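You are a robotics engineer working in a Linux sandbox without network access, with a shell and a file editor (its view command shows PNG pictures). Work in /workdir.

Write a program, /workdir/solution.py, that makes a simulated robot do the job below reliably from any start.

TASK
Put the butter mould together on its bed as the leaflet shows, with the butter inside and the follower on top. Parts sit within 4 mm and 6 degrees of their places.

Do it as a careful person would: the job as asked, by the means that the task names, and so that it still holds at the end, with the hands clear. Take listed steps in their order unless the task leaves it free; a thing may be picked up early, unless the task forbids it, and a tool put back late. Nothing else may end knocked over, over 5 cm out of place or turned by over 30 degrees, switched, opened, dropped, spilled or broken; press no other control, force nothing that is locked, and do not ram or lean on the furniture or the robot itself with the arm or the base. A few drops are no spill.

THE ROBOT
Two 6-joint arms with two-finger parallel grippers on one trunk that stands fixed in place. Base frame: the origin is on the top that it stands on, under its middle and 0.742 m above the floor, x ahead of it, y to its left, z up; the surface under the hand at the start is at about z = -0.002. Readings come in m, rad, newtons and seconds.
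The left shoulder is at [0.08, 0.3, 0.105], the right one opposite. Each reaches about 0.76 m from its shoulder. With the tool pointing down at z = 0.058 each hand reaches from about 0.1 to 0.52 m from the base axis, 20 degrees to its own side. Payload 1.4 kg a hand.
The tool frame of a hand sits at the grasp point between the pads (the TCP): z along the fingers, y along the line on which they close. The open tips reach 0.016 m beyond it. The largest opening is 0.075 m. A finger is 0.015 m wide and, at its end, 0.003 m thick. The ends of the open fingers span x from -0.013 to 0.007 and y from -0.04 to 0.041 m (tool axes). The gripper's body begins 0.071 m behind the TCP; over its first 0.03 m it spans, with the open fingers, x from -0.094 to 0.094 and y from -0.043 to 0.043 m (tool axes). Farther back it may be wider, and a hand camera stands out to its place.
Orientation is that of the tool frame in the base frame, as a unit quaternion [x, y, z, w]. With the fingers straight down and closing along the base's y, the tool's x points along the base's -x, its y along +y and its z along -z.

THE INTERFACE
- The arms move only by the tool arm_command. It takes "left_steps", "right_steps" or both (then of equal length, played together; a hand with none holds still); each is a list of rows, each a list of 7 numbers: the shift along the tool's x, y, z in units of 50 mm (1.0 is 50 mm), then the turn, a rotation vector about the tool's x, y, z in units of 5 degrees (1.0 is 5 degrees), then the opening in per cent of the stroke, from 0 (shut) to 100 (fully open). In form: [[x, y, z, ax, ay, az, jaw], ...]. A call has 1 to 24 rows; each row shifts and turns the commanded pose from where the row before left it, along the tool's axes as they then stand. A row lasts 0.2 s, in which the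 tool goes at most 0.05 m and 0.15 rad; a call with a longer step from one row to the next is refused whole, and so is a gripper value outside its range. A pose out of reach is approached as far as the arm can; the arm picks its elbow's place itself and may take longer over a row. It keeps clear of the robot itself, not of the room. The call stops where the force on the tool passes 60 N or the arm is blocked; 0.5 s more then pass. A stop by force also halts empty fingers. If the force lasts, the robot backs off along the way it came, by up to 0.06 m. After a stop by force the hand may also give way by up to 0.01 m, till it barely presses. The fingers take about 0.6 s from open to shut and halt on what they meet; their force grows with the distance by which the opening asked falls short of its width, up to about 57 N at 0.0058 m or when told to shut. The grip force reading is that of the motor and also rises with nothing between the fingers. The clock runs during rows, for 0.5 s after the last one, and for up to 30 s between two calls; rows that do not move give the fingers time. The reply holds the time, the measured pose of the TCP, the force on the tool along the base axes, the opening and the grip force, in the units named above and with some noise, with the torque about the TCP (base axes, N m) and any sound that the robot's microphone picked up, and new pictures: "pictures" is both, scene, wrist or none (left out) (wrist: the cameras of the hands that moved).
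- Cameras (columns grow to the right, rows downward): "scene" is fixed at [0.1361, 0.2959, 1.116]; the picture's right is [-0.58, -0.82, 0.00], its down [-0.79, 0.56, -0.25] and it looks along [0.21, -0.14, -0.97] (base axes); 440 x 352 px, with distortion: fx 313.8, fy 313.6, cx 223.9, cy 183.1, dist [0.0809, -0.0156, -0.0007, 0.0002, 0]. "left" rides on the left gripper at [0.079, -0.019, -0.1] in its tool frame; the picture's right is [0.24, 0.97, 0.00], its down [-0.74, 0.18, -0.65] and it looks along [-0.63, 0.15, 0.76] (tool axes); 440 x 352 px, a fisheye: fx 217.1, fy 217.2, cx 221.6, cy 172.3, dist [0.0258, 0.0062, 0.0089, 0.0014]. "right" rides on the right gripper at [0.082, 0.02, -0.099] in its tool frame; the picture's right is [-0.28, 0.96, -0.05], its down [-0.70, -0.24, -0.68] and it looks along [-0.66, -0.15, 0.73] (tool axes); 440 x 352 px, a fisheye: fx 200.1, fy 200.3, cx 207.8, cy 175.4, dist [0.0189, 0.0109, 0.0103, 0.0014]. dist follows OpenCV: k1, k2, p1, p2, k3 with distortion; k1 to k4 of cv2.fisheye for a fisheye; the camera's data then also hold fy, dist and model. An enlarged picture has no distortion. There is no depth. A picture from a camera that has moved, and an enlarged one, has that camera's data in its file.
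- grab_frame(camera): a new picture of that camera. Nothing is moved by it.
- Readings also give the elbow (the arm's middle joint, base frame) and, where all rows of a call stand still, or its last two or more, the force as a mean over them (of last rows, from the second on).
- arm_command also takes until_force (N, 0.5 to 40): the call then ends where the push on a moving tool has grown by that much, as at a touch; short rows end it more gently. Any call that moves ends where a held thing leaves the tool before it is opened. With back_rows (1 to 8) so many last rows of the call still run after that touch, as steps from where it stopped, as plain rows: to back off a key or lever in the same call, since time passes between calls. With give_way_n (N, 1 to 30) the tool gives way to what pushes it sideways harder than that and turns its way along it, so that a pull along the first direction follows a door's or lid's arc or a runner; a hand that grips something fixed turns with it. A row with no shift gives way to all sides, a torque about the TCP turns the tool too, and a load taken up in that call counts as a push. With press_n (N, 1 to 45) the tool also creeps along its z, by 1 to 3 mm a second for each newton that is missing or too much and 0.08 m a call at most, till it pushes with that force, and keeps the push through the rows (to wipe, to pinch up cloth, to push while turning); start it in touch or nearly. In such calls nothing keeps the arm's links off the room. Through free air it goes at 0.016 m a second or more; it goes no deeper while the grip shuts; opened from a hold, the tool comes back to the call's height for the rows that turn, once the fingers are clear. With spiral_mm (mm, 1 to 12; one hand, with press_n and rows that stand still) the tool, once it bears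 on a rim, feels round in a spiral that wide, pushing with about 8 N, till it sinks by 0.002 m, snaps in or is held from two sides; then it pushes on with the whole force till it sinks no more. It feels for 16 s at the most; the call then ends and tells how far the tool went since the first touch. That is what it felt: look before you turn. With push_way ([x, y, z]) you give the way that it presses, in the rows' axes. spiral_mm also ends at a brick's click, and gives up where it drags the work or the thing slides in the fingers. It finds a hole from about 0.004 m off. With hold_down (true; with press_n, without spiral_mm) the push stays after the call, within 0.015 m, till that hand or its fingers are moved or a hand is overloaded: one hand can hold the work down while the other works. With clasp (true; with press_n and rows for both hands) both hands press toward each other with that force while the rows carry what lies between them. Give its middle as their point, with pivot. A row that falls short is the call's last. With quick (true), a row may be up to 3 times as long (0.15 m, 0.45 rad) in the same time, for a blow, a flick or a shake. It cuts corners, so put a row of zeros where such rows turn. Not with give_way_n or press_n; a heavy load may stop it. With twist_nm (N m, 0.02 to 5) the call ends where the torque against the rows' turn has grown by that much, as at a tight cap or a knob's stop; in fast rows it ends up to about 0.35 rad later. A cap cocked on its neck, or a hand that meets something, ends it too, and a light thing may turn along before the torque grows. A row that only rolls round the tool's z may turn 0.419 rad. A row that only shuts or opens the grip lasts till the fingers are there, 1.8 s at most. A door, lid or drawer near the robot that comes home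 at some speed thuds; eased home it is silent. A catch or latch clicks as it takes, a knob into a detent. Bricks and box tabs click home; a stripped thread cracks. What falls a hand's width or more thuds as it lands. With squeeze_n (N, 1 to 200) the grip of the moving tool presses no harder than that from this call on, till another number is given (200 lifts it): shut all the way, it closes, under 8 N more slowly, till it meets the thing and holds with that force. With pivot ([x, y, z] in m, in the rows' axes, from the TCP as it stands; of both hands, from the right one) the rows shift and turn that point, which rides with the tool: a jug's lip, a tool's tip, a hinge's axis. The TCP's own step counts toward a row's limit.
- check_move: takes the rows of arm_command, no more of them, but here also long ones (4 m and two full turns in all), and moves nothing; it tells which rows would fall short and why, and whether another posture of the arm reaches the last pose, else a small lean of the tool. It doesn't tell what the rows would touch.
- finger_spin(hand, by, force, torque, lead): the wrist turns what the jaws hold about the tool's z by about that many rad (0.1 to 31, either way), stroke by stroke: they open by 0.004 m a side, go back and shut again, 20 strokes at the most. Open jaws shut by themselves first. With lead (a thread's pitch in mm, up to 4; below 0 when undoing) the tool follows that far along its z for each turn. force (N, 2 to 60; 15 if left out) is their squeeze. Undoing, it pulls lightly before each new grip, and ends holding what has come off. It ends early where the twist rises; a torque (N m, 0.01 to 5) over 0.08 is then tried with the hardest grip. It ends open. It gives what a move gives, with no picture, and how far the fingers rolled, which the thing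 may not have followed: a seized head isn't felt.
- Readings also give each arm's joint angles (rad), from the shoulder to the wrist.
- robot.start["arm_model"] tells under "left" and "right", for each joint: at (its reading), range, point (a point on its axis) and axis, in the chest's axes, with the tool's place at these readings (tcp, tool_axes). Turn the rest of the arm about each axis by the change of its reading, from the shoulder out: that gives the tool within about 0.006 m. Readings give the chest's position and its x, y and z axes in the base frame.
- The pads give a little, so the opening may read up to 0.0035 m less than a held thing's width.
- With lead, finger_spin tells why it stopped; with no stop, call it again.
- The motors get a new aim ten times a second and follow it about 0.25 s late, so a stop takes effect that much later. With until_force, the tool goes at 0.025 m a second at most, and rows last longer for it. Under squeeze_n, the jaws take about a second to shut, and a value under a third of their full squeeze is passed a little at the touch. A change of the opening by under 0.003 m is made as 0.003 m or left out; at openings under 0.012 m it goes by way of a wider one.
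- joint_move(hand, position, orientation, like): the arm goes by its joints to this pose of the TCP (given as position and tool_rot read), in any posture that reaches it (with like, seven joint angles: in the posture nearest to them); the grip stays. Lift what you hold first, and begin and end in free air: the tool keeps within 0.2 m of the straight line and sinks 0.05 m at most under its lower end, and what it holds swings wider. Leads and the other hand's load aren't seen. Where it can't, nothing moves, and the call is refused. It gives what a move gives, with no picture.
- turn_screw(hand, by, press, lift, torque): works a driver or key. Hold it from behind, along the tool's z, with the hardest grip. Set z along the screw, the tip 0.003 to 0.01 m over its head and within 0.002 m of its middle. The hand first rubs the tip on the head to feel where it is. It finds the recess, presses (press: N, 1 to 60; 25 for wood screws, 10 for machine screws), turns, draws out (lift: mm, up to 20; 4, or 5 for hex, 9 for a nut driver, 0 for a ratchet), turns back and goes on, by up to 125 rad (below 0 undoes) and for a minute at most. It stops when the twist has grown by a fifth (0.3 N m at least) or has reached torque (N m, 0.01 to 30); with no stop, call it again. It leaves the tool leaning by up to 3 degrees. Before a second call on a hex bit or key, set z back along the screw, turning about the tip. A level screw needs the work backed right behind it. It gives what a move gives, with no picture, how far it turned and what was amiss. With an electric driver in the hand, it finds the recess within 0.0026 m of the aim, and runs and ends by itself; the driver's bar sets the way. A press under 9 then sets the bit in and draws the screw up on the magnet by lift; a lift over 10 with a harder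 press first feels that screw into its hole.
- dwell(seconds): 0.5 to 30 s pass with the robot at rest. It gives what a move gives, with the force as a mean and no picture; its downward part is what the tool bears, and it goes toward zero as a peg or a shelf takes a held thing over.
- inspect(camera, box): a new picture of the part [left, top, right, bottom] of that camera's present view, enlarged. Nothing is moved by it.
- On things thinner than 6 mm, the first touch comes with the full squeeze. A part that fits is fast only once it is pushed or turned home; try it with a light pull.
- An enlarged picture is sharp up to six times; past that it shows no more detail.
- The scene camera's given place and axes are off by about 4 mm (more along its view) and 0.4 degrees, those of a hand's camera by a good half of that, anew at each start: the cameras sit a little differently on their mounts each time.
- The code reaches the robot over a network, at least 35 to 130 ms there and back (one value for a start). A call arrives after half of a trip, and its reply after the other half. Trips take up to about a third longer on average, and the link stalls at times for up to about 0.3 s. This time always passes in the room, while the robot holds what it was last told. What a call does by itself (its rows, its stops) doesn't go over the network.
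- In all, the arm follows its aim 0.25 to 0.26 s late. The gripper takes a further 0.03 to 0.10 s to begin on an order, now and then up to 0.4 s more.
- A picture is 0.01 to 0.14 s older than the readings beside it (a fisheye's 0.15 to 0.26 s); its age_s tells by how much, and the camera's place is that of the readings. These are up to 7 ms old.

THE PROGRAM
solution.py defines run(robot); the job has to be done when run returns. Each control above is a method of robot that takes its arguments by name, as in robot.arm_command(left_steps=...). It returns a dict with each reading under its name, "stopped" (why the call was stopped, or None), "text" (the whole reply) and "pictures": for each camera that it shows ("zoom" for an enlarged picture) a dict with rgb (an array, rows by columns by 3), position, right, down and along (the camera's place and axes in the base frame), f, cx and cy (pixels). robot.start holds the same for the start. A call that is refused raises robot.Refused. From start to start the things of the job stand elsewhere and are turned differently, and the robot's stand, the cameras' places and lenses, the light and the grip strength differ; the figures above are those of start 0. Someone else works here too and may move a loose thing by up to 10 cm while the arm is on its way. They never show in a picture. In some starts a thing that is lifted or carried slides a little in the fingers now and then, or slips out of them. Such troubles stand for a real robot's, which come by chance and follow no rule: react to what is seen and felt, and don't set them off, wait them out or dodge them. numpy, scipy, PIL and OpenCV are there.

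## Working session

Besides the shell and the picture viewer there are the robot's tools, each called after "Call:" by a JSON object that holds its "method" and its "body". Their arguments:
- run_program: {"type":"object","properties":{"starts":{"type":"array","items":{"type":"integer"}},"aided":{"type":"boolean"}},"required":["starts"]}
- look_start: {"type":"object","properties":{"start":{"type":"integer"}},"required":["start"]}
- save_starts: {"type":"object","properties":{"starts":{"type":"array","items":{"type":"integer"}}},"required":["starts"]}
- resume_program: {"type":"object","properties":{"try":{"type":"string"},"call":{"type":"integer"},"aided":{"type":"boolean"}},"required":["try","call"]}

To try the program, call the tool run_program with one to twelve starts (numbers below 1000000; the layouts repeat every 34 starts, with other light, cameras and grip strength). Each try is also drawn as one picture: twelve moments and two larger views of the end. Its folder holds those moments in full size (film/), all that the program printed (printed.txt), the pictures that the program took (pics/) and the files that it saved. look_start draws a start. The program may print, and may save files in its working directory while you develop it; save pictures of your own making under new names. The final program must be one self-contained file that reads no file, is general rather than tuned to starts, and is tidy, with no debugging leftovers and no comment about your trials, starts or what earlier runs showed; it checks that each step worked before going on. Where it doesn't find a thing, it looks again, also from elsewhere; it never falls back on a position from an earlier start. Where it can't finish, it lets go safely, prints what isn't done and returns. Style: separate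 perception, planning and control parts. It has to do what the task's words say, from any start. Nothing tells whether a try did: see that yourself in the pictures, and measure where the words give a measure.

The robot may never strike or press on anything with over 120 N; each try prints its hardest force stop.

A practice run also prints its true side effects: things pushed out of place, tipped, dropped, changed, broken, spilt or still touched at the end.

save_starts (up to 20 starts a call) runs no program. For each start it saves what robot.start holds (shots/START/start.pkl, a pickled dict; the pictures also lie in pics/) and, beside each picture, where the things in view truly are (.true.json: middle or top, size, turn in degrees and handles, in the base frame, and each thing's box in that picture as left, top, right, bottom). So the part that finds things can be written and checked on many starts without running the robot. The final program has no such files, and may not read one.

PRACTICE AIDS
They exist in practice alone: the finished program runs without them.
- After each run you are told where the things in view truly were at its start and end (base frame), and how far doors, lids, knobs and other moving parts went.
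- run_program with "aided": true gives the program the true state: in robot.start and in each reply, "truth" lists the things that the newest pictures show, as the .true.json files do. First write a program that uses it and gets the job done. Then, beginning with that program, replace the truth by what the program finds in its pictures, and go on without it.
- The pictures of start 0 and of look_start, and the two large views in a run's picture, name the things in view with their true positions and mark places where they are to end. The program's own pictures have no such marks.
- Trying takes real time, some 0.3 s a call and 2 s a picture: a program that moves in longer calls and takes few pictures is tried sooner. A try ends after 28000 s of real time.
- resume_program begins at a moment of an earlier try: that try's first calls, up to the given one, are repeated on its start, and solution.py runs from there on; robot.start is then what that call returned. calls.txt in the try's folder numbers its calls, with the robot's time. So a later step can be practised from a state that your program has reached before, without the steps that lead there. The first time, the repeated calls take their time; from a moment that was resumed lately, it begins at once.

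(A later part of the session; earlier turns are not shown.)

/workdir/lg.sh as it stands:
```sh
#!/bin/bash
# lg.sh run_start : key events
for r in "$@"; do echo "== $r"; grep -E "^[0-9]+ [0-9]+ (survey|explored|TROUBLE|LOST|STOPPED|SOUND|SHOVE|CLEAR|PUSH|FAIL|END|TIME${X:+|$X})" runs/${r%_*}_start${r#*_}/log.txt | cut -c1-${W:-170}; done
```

```bash
cd /workdir; rm -rf runs/027*/pics; awk 'NR%6==1' /tmp/mon.txt | cut -c1-90; W=130 ./lg.sh 027_349 027_351 027_352 027_353 027_355 027_356 027_359
```

```text
== 027_349
43 243 survey [pin] 0.95
72 298 explored []
474 937 TROUBLE the bar is not where it was
488 953 LOST bar <64.6 -70.9 -5.2 -0.8 1.4 -133.1>
516 989 explored []
580 1118 PUSH bar 29.49 left 0.55
618 1189 TROUBLE a pose was out of reach
810 1555 STOPPED stopped in row 5 (left hand): the held thing left the tool; the commanded pose is now the measured one
810 1555 TROUBLE stopped in row 5 (left hand): the held thing left the tool; the commanded pose is now the measured one
812 1557 LOST butter <584.8 192.2 48.9 2.2 -1.3 -111.8>
839 1582 explored []
1003 1814 END <324.9 142.1 16.8 -0.0 -0.0 -136.8> 0.95 sid 0.5/0.8 sid 0.6/0.2 end 1.0/2.2 end 1.1/0.2 fol 1.1/1.2 bar 2.0/0.6 pin
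1003 1814 TIME real 1814 wait 1300 sim 1024
== 027_351
43 222 survey [] 1.00
481 953 PUSH bar 29.87 left 0.50
670 1269 TROUBLE the follower is not where it was
685 1288 LOST follower <586.6 492.5 -2.8 -6.3 0.8 -176.0>
715 1330 explored []
819 1489 END <350.1 258.4 16.7 -0.0 -0.0 -120.6> 1.00 sid 0.2/0.3 sid 0.7/0.6 end 1.3/0.4 end 2.3/4.0 but 3.6/0.3 bar 0.6/0.4 bar 
819 1489 TIME real 1489 wait 1120 sim 825
== 027_352
43 232 survey [] 0.95
475 926 PUSH bar 28.58 left 0.55
597 1143 TROUBLE row 24 steps farther than a row can; nothing moved
797 1444 PUSH end -0.05 left 3.95
819 1519 PUSH end 0.98 left 4.01
887 1612 END <346.8 124.1 18.3 -0.0 -0.0 -140.4> 0.95 sid 0.3/0.7 sid 0.6/0.6 end 5.5/11.2 end 0.1/1.4 but 2.2/2.5 fol 0.8/0.8 bar
887 1612 TIME real 1612 wait 1201 sim 904
== 027_353
43 206 survey [pin] 1.04
75 273 explored [pin]
103 306 explored [pin]
130 337 explored [pin]
158 375 explored []
191 434 TROUBLE the side is not where it was
241 517 PUSH side 2.40 left 0.45
263 548 PUSH side 2.14 left 0.45
668 1135 PUSH bar 16.02 left 0.50
745 1361 TROUBLE the hands cannot get at what comes next
757 1463 TROUBLE the hands cannot get at what comes next
766 1604 TROUBLE the hands cannot get at what comes next
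775 1678 TROUBLE the hands cannot get at what comes next
786 1774 TROUBLE the hands cannot get at what comes next
795 1856 TROUBLE the hands cannot get at what comes next
803 1936 TROUBLE the hands cannot get at what comes next
812 2010 TROUBLE the hands cannot get at what comes next
822 2090 TROUBLE the hands cannot get at what comes next
831 2118 FAIL Traceback (most recent call last):
838 2128 END <367.9 220.4 18.3 -0.0 -0.0 -125.8> 1.04 sid 0.3/0.2 sid 1.0/1.0 end 0.8/0.4 end 0.2/0.4 bar 1.0/2.1 bar 1.0/0.6 pin 
838 2128 TIME real 2128 wait 1155 sim 1078
== 027_355
46 205 survey [pin] 0.93
78 261 explored [pin]
107 301 explored [pin]
136 339 explored [pin]
163 376 explored []
595 1022 TROUBLE the right hand is held up
636 1096 TROUBLE the bar is not where it was
651 1120 LOST bar <266.7 -41.1 -5.4 1.0 -1.3 0.0>
676 1147 explored []
808 1417 TROUBLE the left hand is held up
846 1577 STOPPED stopped in row 7 (left hand): the held thing left the tool; the commanded pose is now the measured one
846 1577 TROUBLE stopped in row 7 (left hand): the held thing left the tool; the commanded pose is now the measured one
848 1579 LOST pin <352.6 143.0 102.9 -115.2 -1.6 -113.6>
877 1606 explored []
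1058 1851 TROUBLE the hands cannot get at what comes next
1068 1863 TROUBLE the hands cannot get at what comes next
1078 1877 TROUBLE the hands cannot get at what comes next
1088 1890 TROUBLE the hands cannot get at what comes next
1098 1903 TROUBLE the hands cannot get at what comes next
1108 1914 TROUBLE the hands cannot get at what comes next
1117 1925 TROUBLE the hands cannot get at what comes next
1127 1937 TROUBLE the hands cannot get at what comes next
1137 1949 TROUBLE the hands cannot get at what comes next
1147 1962 FAIL Traceback (most recent call last):
1154 1973 END <343.2 69.3 18.1 0.0 0.0 177.5> 0.93 sid 0.6/0.2 end 1.3/0.6 end 1.7/1.7 bar 0.9/0.5 pin 1.2/0.8 bar 0.6/0.4 but 2.7
1154 1973 TIME real 1973 wait 1412 sim 1149
== 027_356
43 189 survey [] 0.97
417 841 TROUBLE the fingers missed the bar
454 891 TROUBLE the fingers missed the bar
467 907 TROUBLE the hands cannot get at what comes next
476 920 TROUBLE the hands cannot get at what comes next
485 933 TROUBLE the hands cannot get at what comes next
494 947 TROUBLE the hands cannot get at what comes next
503 964 TROUBLE the hands cannot get at what comes next
512 978 TROUBLE the hands cannot get at what comes next
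526 997 LOST bar <444.6 21.2 -25.2 -2.4 8.1 -96.0>
555 1038 explored []
561 1054 TROUBLE the bar is not where it was
575 1072 LOST bar <443.8 -355.1 -3.3 1.1 -0.8 -114.0>
575 1072 FAIL Traceback (most recent call last):
582 1085 END <307.2 -68.0 18.2 -0.0 -0.0 -98.6> 0.97 sid 0.7/0.4 sid 0.1/0.4 end 1.2/0.7 end 1.0/0.3 bar 0.8/2.4
582 1085 TIME real 1085 wait 742 sim 628
== 027_359
43 237 survey [pin] 0.92
72 294 explored [pin]
101 336 explored []
329 727 TROUBLE the end does not go in
385 817 TROUBLE the end is not where it was
519 1033 PUSH side 1.03 left 0.50
542 1069 PUSH bar 32.48 left 0.55
631 1215 PUSH bar 30.76 left 0.56
959 1753 END <313.2 183.3 15.1 -0.0 -0.0 -132.6> 0.92 sid 0.4/0.3 sid 0.6/0.1 end 2.6/4.0 end 1.6/1.2 but 1.1/2.0 fol 0.6/0.4 bar 
959 1753 TIME real 1753 wait 1314 sim 1011awk: fatal: cannot open file `/tmp/mon.txt' for reading: No such file or directory
```

View /workdir/runs/027_start352/film.png

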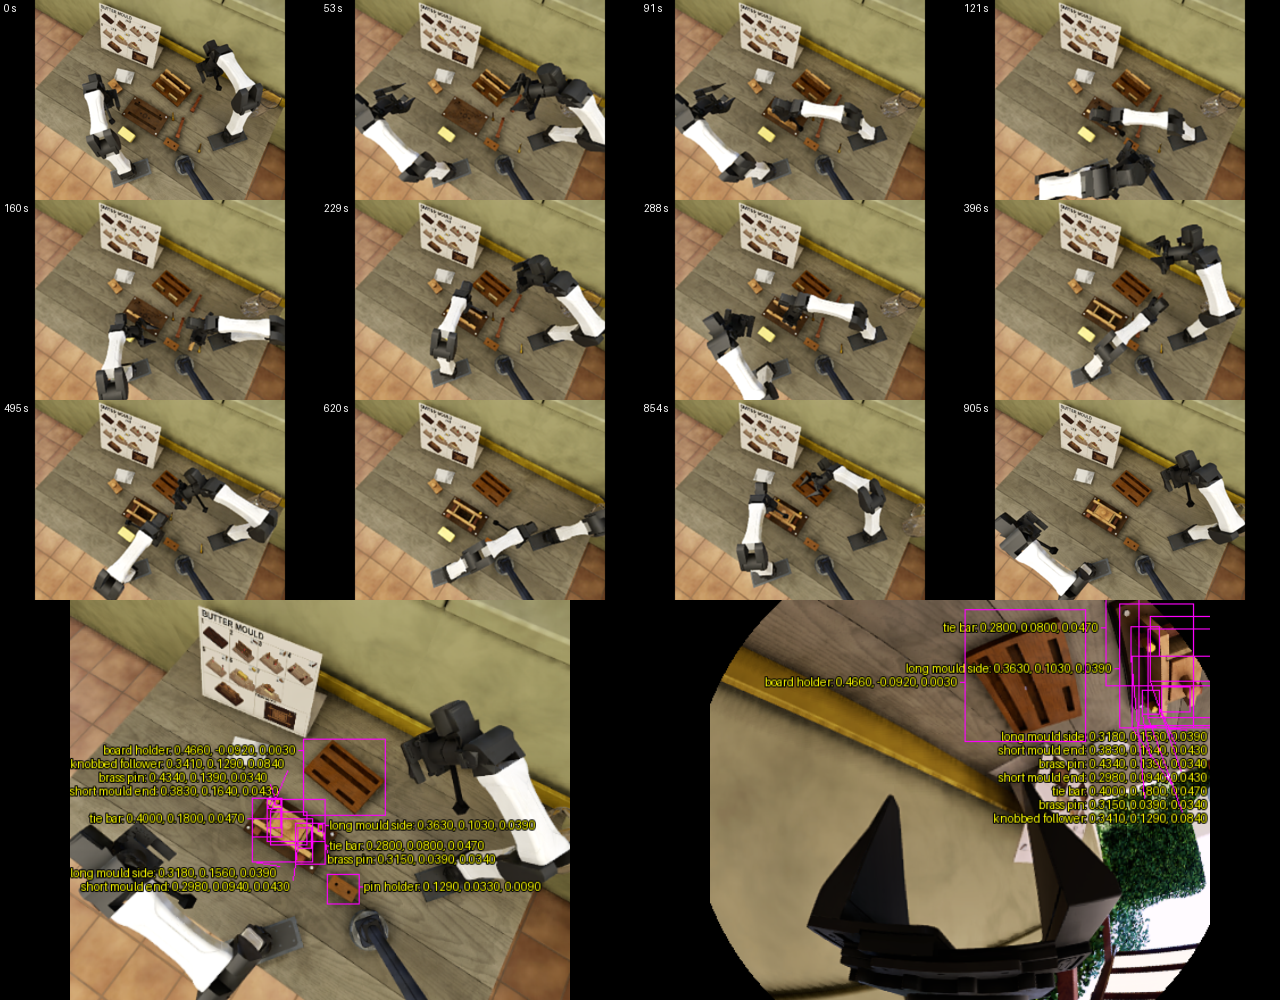

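```bash
cd /workdir && sed -n 1,300p src/h_route.py
```

```text
APPROACH = 0.05         # from how far back along the fingers a hand comes in
FINGER_GAP = 0.004      # the least room between an open finger and the part
PAD = shift(0.001, 0, -0.008)


def grips(kit, kind, figure, need=0):
    """Ways to hold a part: tool poses in its frame, the widths between the pads, and costs.

    Each fan of grips is given by the middle of the pads, the closing axis, the width along that, the usual
    direction of the fingers, the degrees that they may swing either way about the axis, and a cost.
    A need of 1 adds awkward grips for parts that lie far off or hemmed in, and 2 those for overturned parts.
    """
    x, y, z = np.eye(3)
    knob = [np.array([np.sin(a), np.cos(a), 0]) for a in np.arange(6) * np.pi / 6]
    fans = {
        "side": [((along, 0, 44), y, 16, -z, 70, abs(along) / 80) for along in (0, -25, 25)],
        "end": [((along, 0, 41), y, 12, -z, 60, abs(along) / 60) for along in (0, -8, 8)],
        "bar": [((-1, 0, 12), y, 26, -z, 60, 0), ((-5, 0, 14), y, 26, -z, 60, 0.2), ((36, 0, 10), y, 18, -z, 50, 0.8),
                ((0, 0, 23), x, 24, -z, 70, 0.8)],
        "pin": [((0, 0, 0), y, 18, -z, 120, 0)],
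        "butter": [((0, 0, height), y, 53, -z, 40, cost) for height, cost in ((36, 0), (40, 0.1), (43, 0.4))],
        "follower": [((0, 0, 45), axis, 30, -z, 60, 0) for axis in knob],
        "block": [((along, 0, 0), axis, width, -x, 130, along / 50) for along in (0, 20) for axis, width in ((y, 44), (z, 32))],
    }[kind] + (need > 0) * {
        "side": [((along, 0, 48), y, 16, -z, 70, 1.5) for along in (-55, 55)],
        "end": [((along, 0, 43), y, 12, -z, 70, 1) for along in (-18, 18)],
        "bar": [((along, 0, 10), y, 18, -z, 60, 1.2) for along in (60, 85)],
        "pin": [((0, 0, -22), z, 60, x, 0, 2), ((0, 0, -24), y, 7, x, 40, 2)],
        "butter": [((along, 0, 28), y, 53, -z, 70, 0.8 + along / 10) for along in (0, 10, 20)],
        "follower": [((0, 0, 45), axis, 30, -z, 120, 1) for axis in knob],
    }.get(kind, []) + (need > 1) * {
        "side": [((along, 0, 33), z, 66, y, 170, (along / 45) ** 2) for along in (0, -30, 30, -72, 72)]
                + [((along, 0, 20), y, 16, z, 60, abs(along) / 40) for along in (0, -55, 55)]
                + [((sign * 85, 0, 33), y, 16, -sign * x, 80, 3) for sign in (-1, 1)],
        "end": [((along, 0, 29), z, 58, y, 170, 0) for along in (0, 12, 24)] + [((22, 0, 29), y, 12, -x, 60, 0), ((0, 0, 12), x, 68.4, y, 60, 1)],
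        "bar": [((along, 0, 6), axis, width, usual, 170, 0) for along in (40, 70, 100) for axis, width, usual in ((y, 18, z), (z, 12, y))]
               + [((0, 0, 11), y, 26, z, 120, 0), ((0, 0, 12), z, 24, y, 170, 0)],
        "pin": [((0, 0, -38), y, 7, x + z, 50, 0)],
        "butter": [((along, 0, 23), axis, width, -x, 130, along / 10) for along in (0, 20) for axis, width in ((y, 53), (z, 46))],
        "follower": [((along, 0, 7), y, 55.8, z, 170, along / 40) for along in (0, 30)] + [((36, 0, 9), z, 18, -x, 120, 1)],
    }.get(kind, [])
    if need and kind in ("side", "end", "butter"):       # a shallow pinch, askew to the faces, reaches farthest
        width, top = np.ptp(kit.shapes[kind].blocks[0, 1:], axis=1) / kit.mm
        for skew in np.array([-19, -10, 10, 19] + [-27, 27] * (kind == "side")) * DEG:
            depth, tilted = 12 if kind == "butter" else 9, turn(x=skew)[:3, :3]
            middle = (top - depth - width / 2 * np.tan(abs(skew))) * z + 8 * tilted[:, 2]
            fans.append((middle, tilted[:, 1], width / np.cos(skew) + depth * np.sin(abs(skew)), -tilted[:, 2], 40, 1.5 + 18 * skew ** 2))
    found = []
    for middle, axis, width, usual, swing, cost in fans:
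        balls = figure.hand_balls(width * kit.mm + 0.014)
        for degrees, flip in itertools.product(range(-swing, swing + 1, 5 if kind == "pin" else 10), (1, -1)):
            along, closing = apply(turn(*axis * degrees * DEG), unit(usual)), flip * axis
            grip = pose(np.column_stack([np.cross(closing, along), closing, along]), np.multiply(middle, kit.mm)) @ PAD
            grip = grip @ shift(z=-0.002 if kind == "pin" else -0.003 * (axis is z))
            gaps = gaps_to(kit.shapes[kind].blocks, apply(grip, balls[:, :3])) - balls[:, 3]
            twin = flip < 0 and kind == "pin" and axis is y
            if not twin and width * kit.mm < WIDEST - 0.003 and (gaps > np.where(balls[:, 2] < -0.07, 0.004, -0.004)).all():
                found.append((grip, width * kit.mm, cost))
    return found


def pokes(part, point, way, figure):
    """Ways to push a part with shut fingers near a point of it, in the form that grips() gives."""
    balls, found, level = figure.hand_balls(0.0), [], pose(part.local[:3, :3].T, point)
    for tilt, side, roll in itertools.product((0, 15, 30, 45, 58), range(0, 360, 30), range(0, 360, 45)):
        tool = level @ turn(z=side * DEG) @ turn(y=np.pi - tilt * DEG) @ turn(z=(roll - side) * DEG) @ shift(-0.002, 0, -0.013)
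        for back in np.arange(0, 0.012, 0.0005) if tilt or not side else ():
            poke = shift(*(-back * way)) @ tool
            gaps = gaps_to(part.shape.blocks, apply(poke, balls[:, :3])) - balls[:, 3]
            if gaps.min() > 0:
                found += [(poke, 0.0, 100 * back)] * bool(balls[gaps < 0.004, 2].min(initial=0) > -0.03)
                break
    return found


class Spot:
    """A place for a part. The track leads from a pose in free air to the one at which it is let go."""

    def __init__(self, track, cost=0.0):
        self.track, self.cost = np.array(track), cost


def from_above(where, cost=0.0):
    return Spot([shift(z=0.04) @ where, shift(z=0.008) @ where, where], cost)


def corner_first(kit, half, depth, short, press, roll, pitch, sx, sy):
    """Into a tight recess: one corner dips in, finds the recess's corner, and the part is righted."""
    corner = kit.at(sx * half[0], sy * half[1])
    steps = [(-3, -3.2, depth + 18, 1, 1), (-3, -3.2, depth + 4, 1, 1), (-3, -3.2, depth - 2.3, 1, 1), (2, -3.2, depth - 2.3, 1, 1),
             (2, -2, depth - 2.3, 1, 0), (0.5, press, depth - 2.6, 1, 0), (0, press, depth - 5.5, 0.8, 0),
             (0, press / 2, depth - 7, 0, 0), (0, 0.4, short, 0, 0)]
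    return [corner @ kit.at(sx * x, sy * y, z) @ turn(-sy * roll * a * DEG, sx * pitch * b * DEG) @ inverse(corner)
            for x, y, z, a, b in steps]


def ways_in(kit, kind, seat, start=130):
    """The spots by which a part can go into its seat; a bar may start fewer mm out, if it is part way in."""
    if kind in ("side", "end", "follower"):
        sizes = dict(side=((105, 8), 8, 0, 3, 14, 1.5), end=((34.2, 6), 58, 1, 2, 14, 4), follower=((50.4, 27.9), 12, 2, 1.5, 4, 2.5))[kind]
        ways = [(corner_first(kit, *sizes, sx, sy), 0.3 * (kind == "side" and sy > 0)) for sx in (-1, 1) for sy in (-1, 1)]
    elif kind == "bar":
        mouth, angles = kit.at(20, 0, 7), [(0, 0)] + [(5, 0), (3, -6), (3, 6)] * (start > 120)
        ways = [([mouth @ turn(y=slope * np.sign(share) * DEG, z=swerve * share * DEG) @ inverse(mouth) @ kit.at(-min(out, start), 0, 1.2)
                  for out, share in ((130, 2.8), (120, 1.3), (95, 0.6), (max(short, 48), 0), (short, 0))], cost + slope / 8 + abs(swerve) / 4)
                for short, cost in ((0, 0), (16, 0.8), (30, 1.0), (62, 5)) for slope, swerve in angles if short < max(start - 15, 1)]
    elif kind == "pin":
        mouth = kit.at(z=-14)
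        ways = [([mouth @ turn(x=-1.5 * DEG * (out > 0)) @ inverse(mouth) @ kit.at(z=out) for out in (64, 49, 34, short)], cost)
                for short, cost in ((0, 0), (10, 0.3), (20, 0.7), (28, 1.2))]
    else:
        ways = [([kit.at(z=out) for out in (76, 63, 50, short)], (short - 20) / 15) for short in (20, 24, 28, 32, 36)]
    return [Spot(seat @ np.array(track), cost) for track, cost in ways]


class Leg:
    """One carry or push: the arm, its grip in the part's frame, the width of that, and where the part goes.

    If the other hand is to take the part there, in the air, the relay is the leg of that hand.
    """

    def __init__(self, part, limb, grip, width, spot, cost, relay=None):
        self.part, self.limb, self.grip, self.width, self.spot, self.cost, self.relay = part, limb, grip, width, spot, cost, relay

    def postures(self, track):
        tools = track[[0, -1, -1]] @ self.grip
        tools[-1] = tools[-1] @ shift(z=-APPROACH)
        return list(self.limb.kin.solve(tools))


class Router:
    """Finds the best way to bring a part to one of some spots, setting it down on the way if need be."""

    LEG_COST, UNCHECKED = 2.5, 0.25

    def __init__(self, scene, part, ways, whim=0):
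        """A whim above zero shuffles the costs, so that a route that has failed is not taken again."""
        self.scene, self.part, self.limbs = scene, part, list(scene.cameras.limbs.values())
        self.random, self.whim = np.random.default_rng(whim), min(whim, 3) / 2
        self.rooms = [Room(scene, limb, part) for limb in self.limbs]
        self.loose = [body for body in self.rooms[0].bodies if body is not scene.bed and Mould(scene).entered(body)[0] is None]
        self.holder = next((limb for limb in self.limbs if limb.held is part), None)
        if self.holder:
            ways.append((inverse(part.local), self.holder.stance.opening, np.inf))
        self.grips, self.widths, self.grip_costs = (np.array(column) for column in zip(*ways))
        self.grip_costs = self.grip_costs + self.whim * self.random.random(len(ways))
        self.turns = scene.kit.symmetries(part.kind) if self.widths.any() else np.eye(4)[None]

    def costs(self, track, exact):
        """For each arm, like turn of the part and grip, the cost of leading the part along the track."""
        tools = track[:, None, None] @ self.turns[:, None] @ self.grips
        out = np.full((2,) + tools.shape[1:3], np.inf)
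        usable = np.nonzero(tools[-1, :, :, 2, 2] < -0.3)
        tools = np.concatenate([tools[:, usable[0], usable[1]], tools[-1:, usable[0], usable[1]] @ shift(z=-APPROACH)])
        for room, costs in zip(self.rooms, out):
            q = room.limb.kin.solve(tools)
            margin = room.margin(q).min(0)
            cost = 1.5 * shortfall(margin, 0.25) + 0.7 * np.arccos(np.minimum(-tools[-1, :, 2, 2], 1)) ** 2
            cost += sum(1.5 * np.exp(-(norm(q - posture).min(0) / 0.3) ** 2) for posture in room.limb.setbacks)
            cost[(margin < (0.0 if self.holder else 0.04)) | (np.ptp(q, axis=0).max(1, initial=0) > 1.3)] = np.inf
            for width in np.unique(self.widths) if exact else ():
                some = np.flatnonzero(np.isfinite(cost) & (self.widths[usable[1]] == width))
                if len(some):
                    cost[some] += self.crowding(room, q[:, some], width)
            costs[usable] = cost
        return out

    @staticmethod
    def crowding(room, q, width):
        shut = room.clearance(q[:-2:1 + (len(q) > 7)].reshape(-1, 6), width)[0].reshape(-1, q.shape[1])
        gap, out = (values.reshape(2, -1) for values in room.clearance(q[-2:].reshape(-1, 6), min(width + 2 * FINGER_GAP, WIDEST)))
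        close, loose = np.minimum(shut.min(0), gap[0]), np.minimum(shut[0], gap[1])
        cost = 3 * shortfall(close, 0.007) + 1.5 * shortfall(loose, 0.016) + out.max(0)
        return np.where((close > -0.005) & (loose > 0), cost, np.inf)

    def pick_ups(self, source):
        """The costs of coming to hold the part; source is the track out of where it lies."""
        if not self.holder:
            return self.costs(source, True) + self.grip_costs
        costs = np.full((2, len(self.turns), len(self.grips)), np.inf)
        costs[self.limbs.index(self.holder), 0, -1] = 0
        return costs

    def best(self, source, goals, direct=True):
        """The first leg of the cheapest route, or None."""
        first = self.pick_ups(source)
        if not goals or np.isinf(first).all():
            return None
        leg = self.search(first, goals, [])
        if not direct and (not leg or leg.cost > first.min() + self.LEG_COST + 1):
            rest = self.scene.kit.rests(self.part.kind)[0]
            leg = self.search(first, goals, rest_spots(self.scene, self.part, rest, self.random)) or leg
        return leg

    def search(self, first, goals, rests):
        spots = [Spot(spot.track, spot.cost + self.whim * self.random.random()) for spot in goals + rests]
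        checked = {}
        table = np.array([self.costs(spot.track, False).min(1).ravel() + spot.cost for spot in spots])
        table[len(goals):] += self.UNCHECKED
        for _ in range(150):
            route, cost = self.cheapest(first.min(1).ravel(), table, len(goals))
            if not np.isfinite(cost):
                return None
            if all(i in checked for _, i in route):
                (arm, grip), i = divmod(route[0][0], len(self.grips)), route[0][1]
                taken, put = (self.turns[costs[arm, :, grip].argmin()] for costs in (first, checked[i]))
                spot = Spot(spots[i].track @ put @ inverse(taken))
                debug("route", self.part.kind, cost, len(spots), len(checked), [(*divmod(g, len(self.grips)), i) for g, i in route])
                return Leg(self.part, self.limbs[arm], taken @ self.grips[grip], self.widths[grip], spot, cost)
            for i in {i for _, i in route} - set(checked):
                checked[i] = self.costs(spots[i].track, True)
                table[i] = checked[i].min(1).ravel() + spots[i].cost + self.obstruction(spots[i])
        return None

    def obstruction(self, spot):
        """A cost for loose things in the part's own way."""
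        points = np.concatenate([apply(where, dots(self.part.shape, 0.015)) for where in spot.track])
        return 3 * shortfall(gaps_between(self.loose, points).min(), 0.005)

    def cheapest(self, holding, table, goals):
        """The cheapest chain of (arm and grip, spot) that ends on one of the first spots, and its cost."""
        chains, best = [[] for _ in holding], ([], np.inf)
        for _ in range(4):
            totals = holding + table
            holds, arrivals = totals.argmin(1), totals.min(1)
            goal = arrivals[:goals].argmin()
            if arrivals[goal] < best[1]:
                best = chains[holds[goal]] + [(holds[goal], goal)], arrivals[goal]
            if len(table) == goals:
                break
            onward = arrivals[goals:, None] + table[goals:] + np.tile(self.grip_costs, 2) + self.LEG_COST
            chains = [chains[holds[i]] + [(holds[i], i)] for i in onward.argmin(0) + goals]
            holding = onward.min(0)
        return best


class Relay:
    """Plans how an overturned part is picked up and passed to the other hand, which takes it from its top."""

    COST = 5.0

    def __init__(self, scene, part, figure, whim):
        self.scene, self.part, self.figure = scene, part, figure
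        self.giver, self.taker = (Router(scene, part, grips(scene.kit, part.kind, figure, need), whim) for need in (2, 1))
        self.takes = (self.taker.turns[:, None] @ self.taker.grips).reshape(-1, 4, 4)
        self.widths = np.tile(self.taker.widths, len(self.taker.turns))
        self.take_costs = self.taker.grip_costs + 1.5 * slants(scene.kit, part.kind, self.taker.grips) ** 4
        self.take_costs[np.abs(self.taker.grips[:, 2, 1]) > 0.01] = np.inf

    @staticmethod
    def crowding(apart, radii, others):
        """A cost from the distances between two sets of balls; the larger they are, the more room they need."""
        gap = (apart - 1.35 * (radii[:, None] + others)).min((-2, -1))
        return np.where(gap > 0.002, 3 * shortfall(gap, 0.02), np.inf)

    def pair_costs(self, grip):
        """For one grip of the giving hand, the cost of having the other hand at each of its own."""
        mine, costs = self.figure.hand_balls(self.giver.widths[grip] + 0.008), np.zeros(len(self.takes))
        for width in np.unique(self.widths):
            balls, takes = self.figure.hand_balls(min(width + 0.016, WIDEST)), self.takes[self.widths == width]
            centres = balls[:, :3] @ takes[:, :3, :3].swapaxes(1, 2) + takes[:, None, :3, 3]
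            apart = cdist(centres.reshape(-1, 3), apply(self.giver.grips[grip], mine[:, :3]))
            costs[self.widths == width] = self.crowding(apart.reshape(len(takes), len(balls), -1), balls[:, 3], mine[:, 3])
        return costs

    def meeting_places(self):
        """Poses of the part between the arms, with costs: it is best held low, free and not over the bed."""
        random, points, bodies = self.giver.random, dots(self.part.shape), self.giver.rooms[0].bodies
        for rotation in Rotation.random(500, random).as_matrix():
            middle = random.uniform((0.2, -0.14, 0.08), (0.46, 0.14, 0.2))
            where = pose(rotation, middle) @ shift(*-self.part.shape.centre)
            gap = min(gaps_between(bodies, apply(where, points)).min(), apply(where, points)[:, 2].min())
            if gap > 0.04:
                yield where, 8 * middle[2] + 1.5 * shortfall(gaps_between([self.scene.bed], middle[None] * (1, 1, 0))[0], 0.08)

    def best(self, source):
        first = self.giver.pick_ups(source)
        picks = first.min(1)
        some = np.argsort(picks.min(0))[:min(40, np.isfinite(picks.min(0)).sum())]
        pairs, options, legs = np.array([self.pair_costs(grip) for grip in some]), [], []
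        for where, cost in self.meeting_places() if len(some) else ():
            gives = (self.giver.costs(where[None], False)[:, 0] + picks)[:, some]
            takes = (self.taker.costs(where[None], False) + self.take_costs)[::-1].reshape(2, 1, -1)
            totals = gives[:, :, None] + pairs + takes + cost
            options.append((totals.min(), where, *np.unravel_index(totals.argmin(), totals.shape)))
        for cost, where, arm, grip, take in sorted(options, key=lambda option: option[0])[:30]:
            grip, rooms = some[grip], self.giver.rooms[::1 - 2 * arm]
            holds = (self.giver.grips[grip], self.giver.widths[grip]), (self.takes[take], self.widths[take])
            postures = [room.limb.kin.solve(where @ tool)[None] for room, (tool, _) in zip(rooms, holds)]
            (mine, radii), (theirs, others) = (room.balls(q, width) for room, q, (_, width) in zip(rooms, postures, holds))
            cost += self.crowding(cdist(mine[0], theirs[0]), radii, others) + self.COST
            cost += sum(10 * shortfall(gap[0], 0.03) + out[0] for gap, out in (room.clearance(q, WIDEST) for room, q in zip(rooms, postures)))
            taken = self.giver.turns[first[arm, :, grip].argmin()]
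            spot, leg = Spot([where @ inverse(taken)] * 2), None
            for room, (tool, width) in zip(rooms[::-1], holds[::-1]):
                leg = Leg(self.part, room.limb, taken @ tool, width, spot, cost, leg)
            legs += [leg] * bool(np.isfinite(cost))
        return min(legs, key=lambda leg: leg.cost, default=None)
```

```bash
cd /workdir && sed -n 300,490p src/h_route.py; awk '$1>=560 && $1<=640' runs/027_start352/log.txt | grep -E "travel|lookout|LEG|BRING|TROUBLE|swept" | cut -c1-200
```

```text
        return min(legs, key=lambda leg: leg.cost, default=None)


def slants(kit, kind, tools):
    """For tool poses in a part's frame, how far from straight down they point when the part rests as usual."""
    ups = (kit.rests(kind)[0] @ kit.symmetries(kind))[:, 2, :3]
    return np.arccos(np.clip(-tools[..., :3, 2] @ ups.T, -1, 1).max(-1))


def rest_spots(scene, part, rest, random):
    """Free places on the table, in many headings, for a part that rests in the given way."""
    room, spots = Room(scene, scene.cameras.limbs["left"], part), []
    cells = scene.cells[::3, ::3].reshape(-1, 2)
    cells = cells[(room.outside(cells) < -0.02) & (cells[:, 0] > 0.12)]
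    cells = random.permutation(np.pad(cells, ((0, 0), (0, 1)), constant_values=scene.level))
    cells = cells[(gaps_between(room.bodies, cells) > 0.015) & scene.is_bare(cells)]
    for degrees in range(0, 360, 15) if len(cells) else ():
        turned = turn(z=degrees * DEG) @ rest
        points = cells[:, None] + apply(turned, dots(part.shape))
        gap = gaps_between(room.bodies, points.reshape(-1, 3)).reshape(len(cells), -1).min(1)
        free = np.flatnonzero((gap > 0.012) & (scene.is_bare(points).mean(1) > 0.9) & (room.outside(points).max(1) < 0.02))
        spots += [from_above(shift(*cells[i]) @ turned, shortfall(gap[i], 0.04)) for i in np.roll(free, degrees)[:24]]
    return spots


class Mould:
    """Tells how far the parts, as they were last seen, are in their seats."""

    def __init__(self, scene):
        self.scene = scene

    def seats(self, kind):
        return [self.scene.bed.local @ seat for seat in self.scene.kit.seats().get(kind, [])]

    def offset(self, part, seat):
        """The shift of a part's middle from its seat, in the seat's axes, and the angle between them."""
        turns = inverse(seat) @ part.world @ self.scene.kit.symmetries(part.kind)
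        away = apply(inverse(seat), part.centre) - part.shape.centre
        away[2] = max(away[2], away[2] / 4)      # a part can only seem to lie below its seat
        return away, lean(turns[0]) if part.kind == "pin" else norm(rotvec(turns)).min()

    def sits(self, part):
        play = (0.6, 0.6, 1) if part.kind == "butter" else 1
        return part.parent is None and any(norm(away * play) < 3.2 * MM and angle < 5 * DEG
                                           for away, angle in (self.offset(part, seat) for seat in self.seats(part.kind)))

    def entered(self, part):
        """The seat that a part is some way into and how far it is still out, or None and None."""
        way, depth = ((-1, 0, 0), 112) if part.kind == "bar" else (UP, dict(side=8, pin=42, follower=12).get(part.kind, 56))
        for seat in self.seats(part.kind):
            away, angle = self.offset(part, seat)
            if angle < 16 * DEG and -5 * MM < away @ way < depth * self.scene.kit.mm and norm(np.cross(away, way)) < 9 * MM:
                return seat, away @ way
        return None, None

    def litters(self, part):
        """Tells whether a part lies loose on the bed."""
        return self.entered(part)[0] is None and gaps_between([self.scene.bed], apply(part.world, dots(part.shape)) * (1, 1, 0)).min() < -0.003

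    def free_seats(self, part):
        """The seats for a part that no other has entered."""
        taken = [self.entered(other)[0] for other in self.scene.of_kind(part.kind) if other is not part]
        return [seat for seat in self.seats(part.kind) if not any(np.array_equal(seat, other) for other in taken)]

    def ways_in(self, part):
        kit, (seat, out) = self.scene.kit, self.entered(part)
        if part.kind == "bar" and seat is not None:
            return ways_in(kit, "bar", seat, out / kit.mm)
        return [spot for seat in self.free_seats(part) for spot in ways_in(kit, part.kind, seat)]

    def way_out(self, part):
        """The track by which a part comes free of where it is; a bar that is part way in stays there."""
        if part.kind == "pin" and abs(part.world[2, 2]) < 0.95:
            part.local = part.local @ turn(z=wrap(24 * np.arctan2(part.world[2, 1], part.world[2, 0])) / 24)
        seat, out = self.entered(part)
        if seat is None:
            return np.array([shift(z=0.035) @ part.world, part.world])
        rise = 0 if part.kind == "bar" else self.ways_in(part)[0].track[0, 2, 3] - seat[2, 3] - out
        return np.array([shift(z=rise) @ part.world, part.world])

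    def undone(self):
        return [kind for kind in self.scene.kit.seats() if sum(map(self.sits, self.scene.of_kind(kind))) < len(self.seats(kind))]


class Planner:
    """Chooses the next carry or push."""

    DEAR = 8.0      # a route that costs more is worth improving by other means

    def __init__(self, scene):
        self.scene, self.mould, self.whim = scene, Mould(scene), 0
        self.figure = scene.cameras.limbs["left"].figure

    def carry(self, part, goals, direct=False):
        """The first leg toward one of the goals; awkward means are weighed only where the plain ones do badly."""
        source, leg = self.mould.way_out(part), None
        for need in (0, 1):
            if not leg or leg.cost > self.DEAR - 1:
                router = Router(self.scene, part, grips(self.scene.kit, part.kind, self.figure, need), self.whim)
                leg = self.cheapest([leg, router.best(source, goals, direct)])
        if not direct and (not leg or leg.cost > self.DEAR + 3) and self.overturned(part):
            leg = self.cheapest([leg, Relay(self.scene, part, self.figure, self.whim).best(source)])
        return leg

    def overturned(self, part):
        """Tells whether a part lies, or is held, so that it cannot well be set down in the usual way."""
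        down, limit = (np.eye(4), 60 * DEG) if part.parent else (turn(x=np.pi), 35 * DEG)
        return bool(slants(self.scene.kit, part.kind, inverse(part.local) @ down) > limit)

    @staticmethod
    def cheapest(legs):
        return min(filter(None, legs), key=lambda leg: leg.cost, default=None)

    def push(self, part, point, way, track):
        """A leg that pushes a part, at one of its points and along one of its axes, through the poses of a track."""
        track = np.array([part.local @ shift(*(-0.008 * way))] * 2 + list(track))
        ways = pokes(part, point, way, self.figure)
        return Router(self.scene, part, ways, self.whim).best(track[:2], [Spot(track)]) if ways else None

    def push_home(self, part):
        seat, out = self.mould.entered(part)
        way = np.array([1.0, 0, 0]) if part.kind == "bar" else -UP * np.sign(part.local[2, 2])
        block = min(part.shape.blocks, key=lambda block: (way @ block).min())
        reach = out + (0 if part.kind in ("butter", "follower") else 2.5 * MM)
        track = [shift(*(seat[:3, 0] if part.kind == "bar" else -UP) * reach * share) @ part.local for share in (0.5, 1)]
        return self.push(part, block.mean(1) - way * np.ptp(block, axis=1) / 2, way, track)

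    def free_spots(self, part, away_from=(), rest=None):
        """Places on the table for a thing, by default the same way up as it is now."""
        if rest is None:
            rest = pose(part.world[:3, :3])
            rest = shift(*-apply(rest, part.shape.centre)[:2], -apply(rest, part.shape.corners)[:, 2].min()) @ rest
        spots = rest_spots(self.scene, part, rest, np.random.default_rng(self.whim))
        for spot, place in itertools.product(spots, away_from):
            spot.cost += 40 * shortfall(norm(spot.track[-1, :2, 3] - place[:2]), 0.2)
        return spots

    def clearing(self, part, goals, cost):
        """A loose thing that is much in the way of a part's route, and spots for it; or None."""
        scene, mould = self.scene, self.mould
        places = [part.centre] + [apply(seat, (-0.09, 0, 0)) for seat in mould.seats("bar") if "bar" in mould.undone()]
        loose = [body for body in scene.bodies if body.kind in scene.LOOSE and body is not part and mould.entered(body)[0] is None]
        near = np.array([part.centre] + [goal.track[0, :3, 3] for goal in goals])
        for other in sorted(loose, key=lambda body: gaps_between([body], near).min())[:3]:
            scene.bodies.remove(other)
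            leg = self.carry(part, goals) if gaps_between([other], near).min() < 0.13 else None
            scene.bodies.append(other)
            if leg and leg.cost + 4 < cost:
                spots = self.free_spots(other, places)
                first = self.carry(other, spots, True)
                if first and first.cost + leg.cost + 4 * (1 + (other.kind == "block")) < cost:
                    return first, spots
        return None

    def shove(self, part, cost):
        """A push along the table after which a part is much easier to pick up; or None."""
        router, found = Router(self.scene, part, grips(self.scene.kit, part.kind, self.figure, 1 + self.overturned(part))), []
        room, points = router.rooms[0], dots(part.shape, 0.012)

        def pick_up(where):
            return router.pick_ups(np.array([shift(z=0.035) @ where, where])).min()

        def crowded(track):
            return np.sum(np.maximum(0.002 - gaps_between(room.bodies, np.concatenate([apply(where, points) for where in track])), 0))

        worst = min(pick_up(part.local), cost) - 3
        inertia = 0.7 * (norm((apply(part.local, points) - part.centre)[:, :2]) ** 2).mean()
        ways = [way for way in np.vstack([np.eye(3), -np.eye(3)]) if abs(part.local[2, :3] @ way) < 0.5 and worst > 0]
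        for block, way, aside, length in itertools.product(part.shape.blocks, ways, (0, -0.38, 0.38), (0.02, 0.045)):
            point = block.mean(1) + (aside * np.cross(part.local[2, :3], way) - way / 2) * np.ptp(block, axis=1)
            lever, force = apply(part.local, point) - part.centre, unit(part.local[:3, :3] @ way * (1, 1, 0))
            spin = np.cross(lever, force)[2] / inertia + 1e-3
            hub = shift(*(part.centre + np.cross(UP, force) / spin))
            angle = length * spin / (1 + inertia * spin ** 2)
            track = [hub @ turn(z=angle * share) @ inverse(hub) @ part.local for share in (0.25, 0.5, 0.75, 1)]
            if abs(angle) < 0.8 and crowded(track) < 2 * crowded([part.local]) + 0.002 and pick_up(track[-1]) < worst:
                found.append((pick_up(track[-1]) + abs(angle), point, way, track))
        legs = []
        for after, point, way, track in sorted(found, key=lambda option: option[0])[:8]:
            leg = self.push(part, point, way, track)
            if leg and leg.cost + after < worst + 2:
                leg.cost += after
                legs.append(leg)
        return self.cheapest(legs)
560 1070 travel left [-1.55 0.69 1.11 1.31 -0.04 -1.09]
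561 1075 swept left 17 [0.69 1.42 -2.16 0.26 0.43 -0.45]
576 1094 BRING False 4.49 <9.1 -0.2 3.5 -0.1 -99.9 -0.2> <158.0 -89.6 6.9 -102.3 -27.4 -116.7>
576 1095 lookout right 2497 -7.09 [-1.58 0.23 1.49 1.30 -0.66 0.93]
576 1095 travel right [-1.58 0.23 1.49 1.30 -0.66 0.93]
577 1104 swept right 16 [3.08 -0.05 -0.25 -0.32 0.60 -0.58]
578 1105 travel left [-1.41 0.56 1.37 1.19 0.04 1.21]
579 1112 swept left 22 [-1.34 0.33 0.65 0.09 0.09 0.13]
597 1140 LEG pin left 1.92 <8.3 -0.0 5.7 -163.1 0.0 76.1> <160.2 -95.2 8.3 -104.3 -24.3 -119.4> <441.1 132.5 84.5 1.7 -0.8 129.6>
597 1140 lookout right 5589 0.45 [-0.02 0.03 1.59 0.31 -1.08 1.51]
597 1140 travel right [-0.02 0.03 1.59 0.31 -1.08 1.51]
597 1143 TROUBLE row 24 steps farther than a row can; nothing moved
601 1147 lookout right 5950 0.36 [0.50 -0.10 1.72 1.12 -0.03 -1.32]
601 1147 travel right [0.50 -0.10 1.72 1.12 -0.03 -1.32]
603 1154 swept right 34 [-0.67 -1.76 -0.36 0.16 -0.38 0.65]
603 1154 lookout left 338 0.83 [-0.76 0.05 1.91 0.74 1.08 0.16]
603 1154 travel left [-0.76 0.05 1.91 0.74 1.08 0.16]
604 1158 swept left 18 [-1.16 -1.23 0.69 -0.30 -0.12 0.14]
609 1163 LEG pin left 2.17 <8.3 -0.0 5.7 -163.1 0.0 76.1> <160.3 -96.6 8.5 -104.3 -24.2 -119.4> <441.1 132.5 84.5 1.7 -0.8 129.6>
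609 1163 lookout right 5 0.51 [0.20 0.02 1.50 0.50 -0.74 -1.58]
609 1163 travel right [0.20 0.02 1.50 0.50 -0.74 -1.58]
610 1167 swept right 10 [-0.77 1.65 0.48 -0.41 0.21 0.53]
611 1168 travel left [-0.94 0.62 1.48 1.16 0.55 -1.36]
612 1172 swept left 17 [4.94 -2.43 -3.75 0.65 0.56 1.03]
628 1188 BRING False 2.09 <7.3 0.0 5.4 -163.4 0.4 75.1> <441.1 132.5 84.5 1.7 -0.8 129.6>
628 1188 lookout right 1926 0.80 [0.48 0.41 0.96 0.97 -0.42 -1.17]
628 1188 travel right [0.48 0.41 0.96 0.97 -0.42 -1.17]
629 1192 swept right 7 [0.14 -0.49 -1.52 0.29 -0.21 -0.24]
630 1193 travel left [-0.28 0.05 1.94 0.41 0.44 0.44]
632 1203 swept left 29 [1.30 -2.73 0.00 0.22 0.18 -0.08]
```

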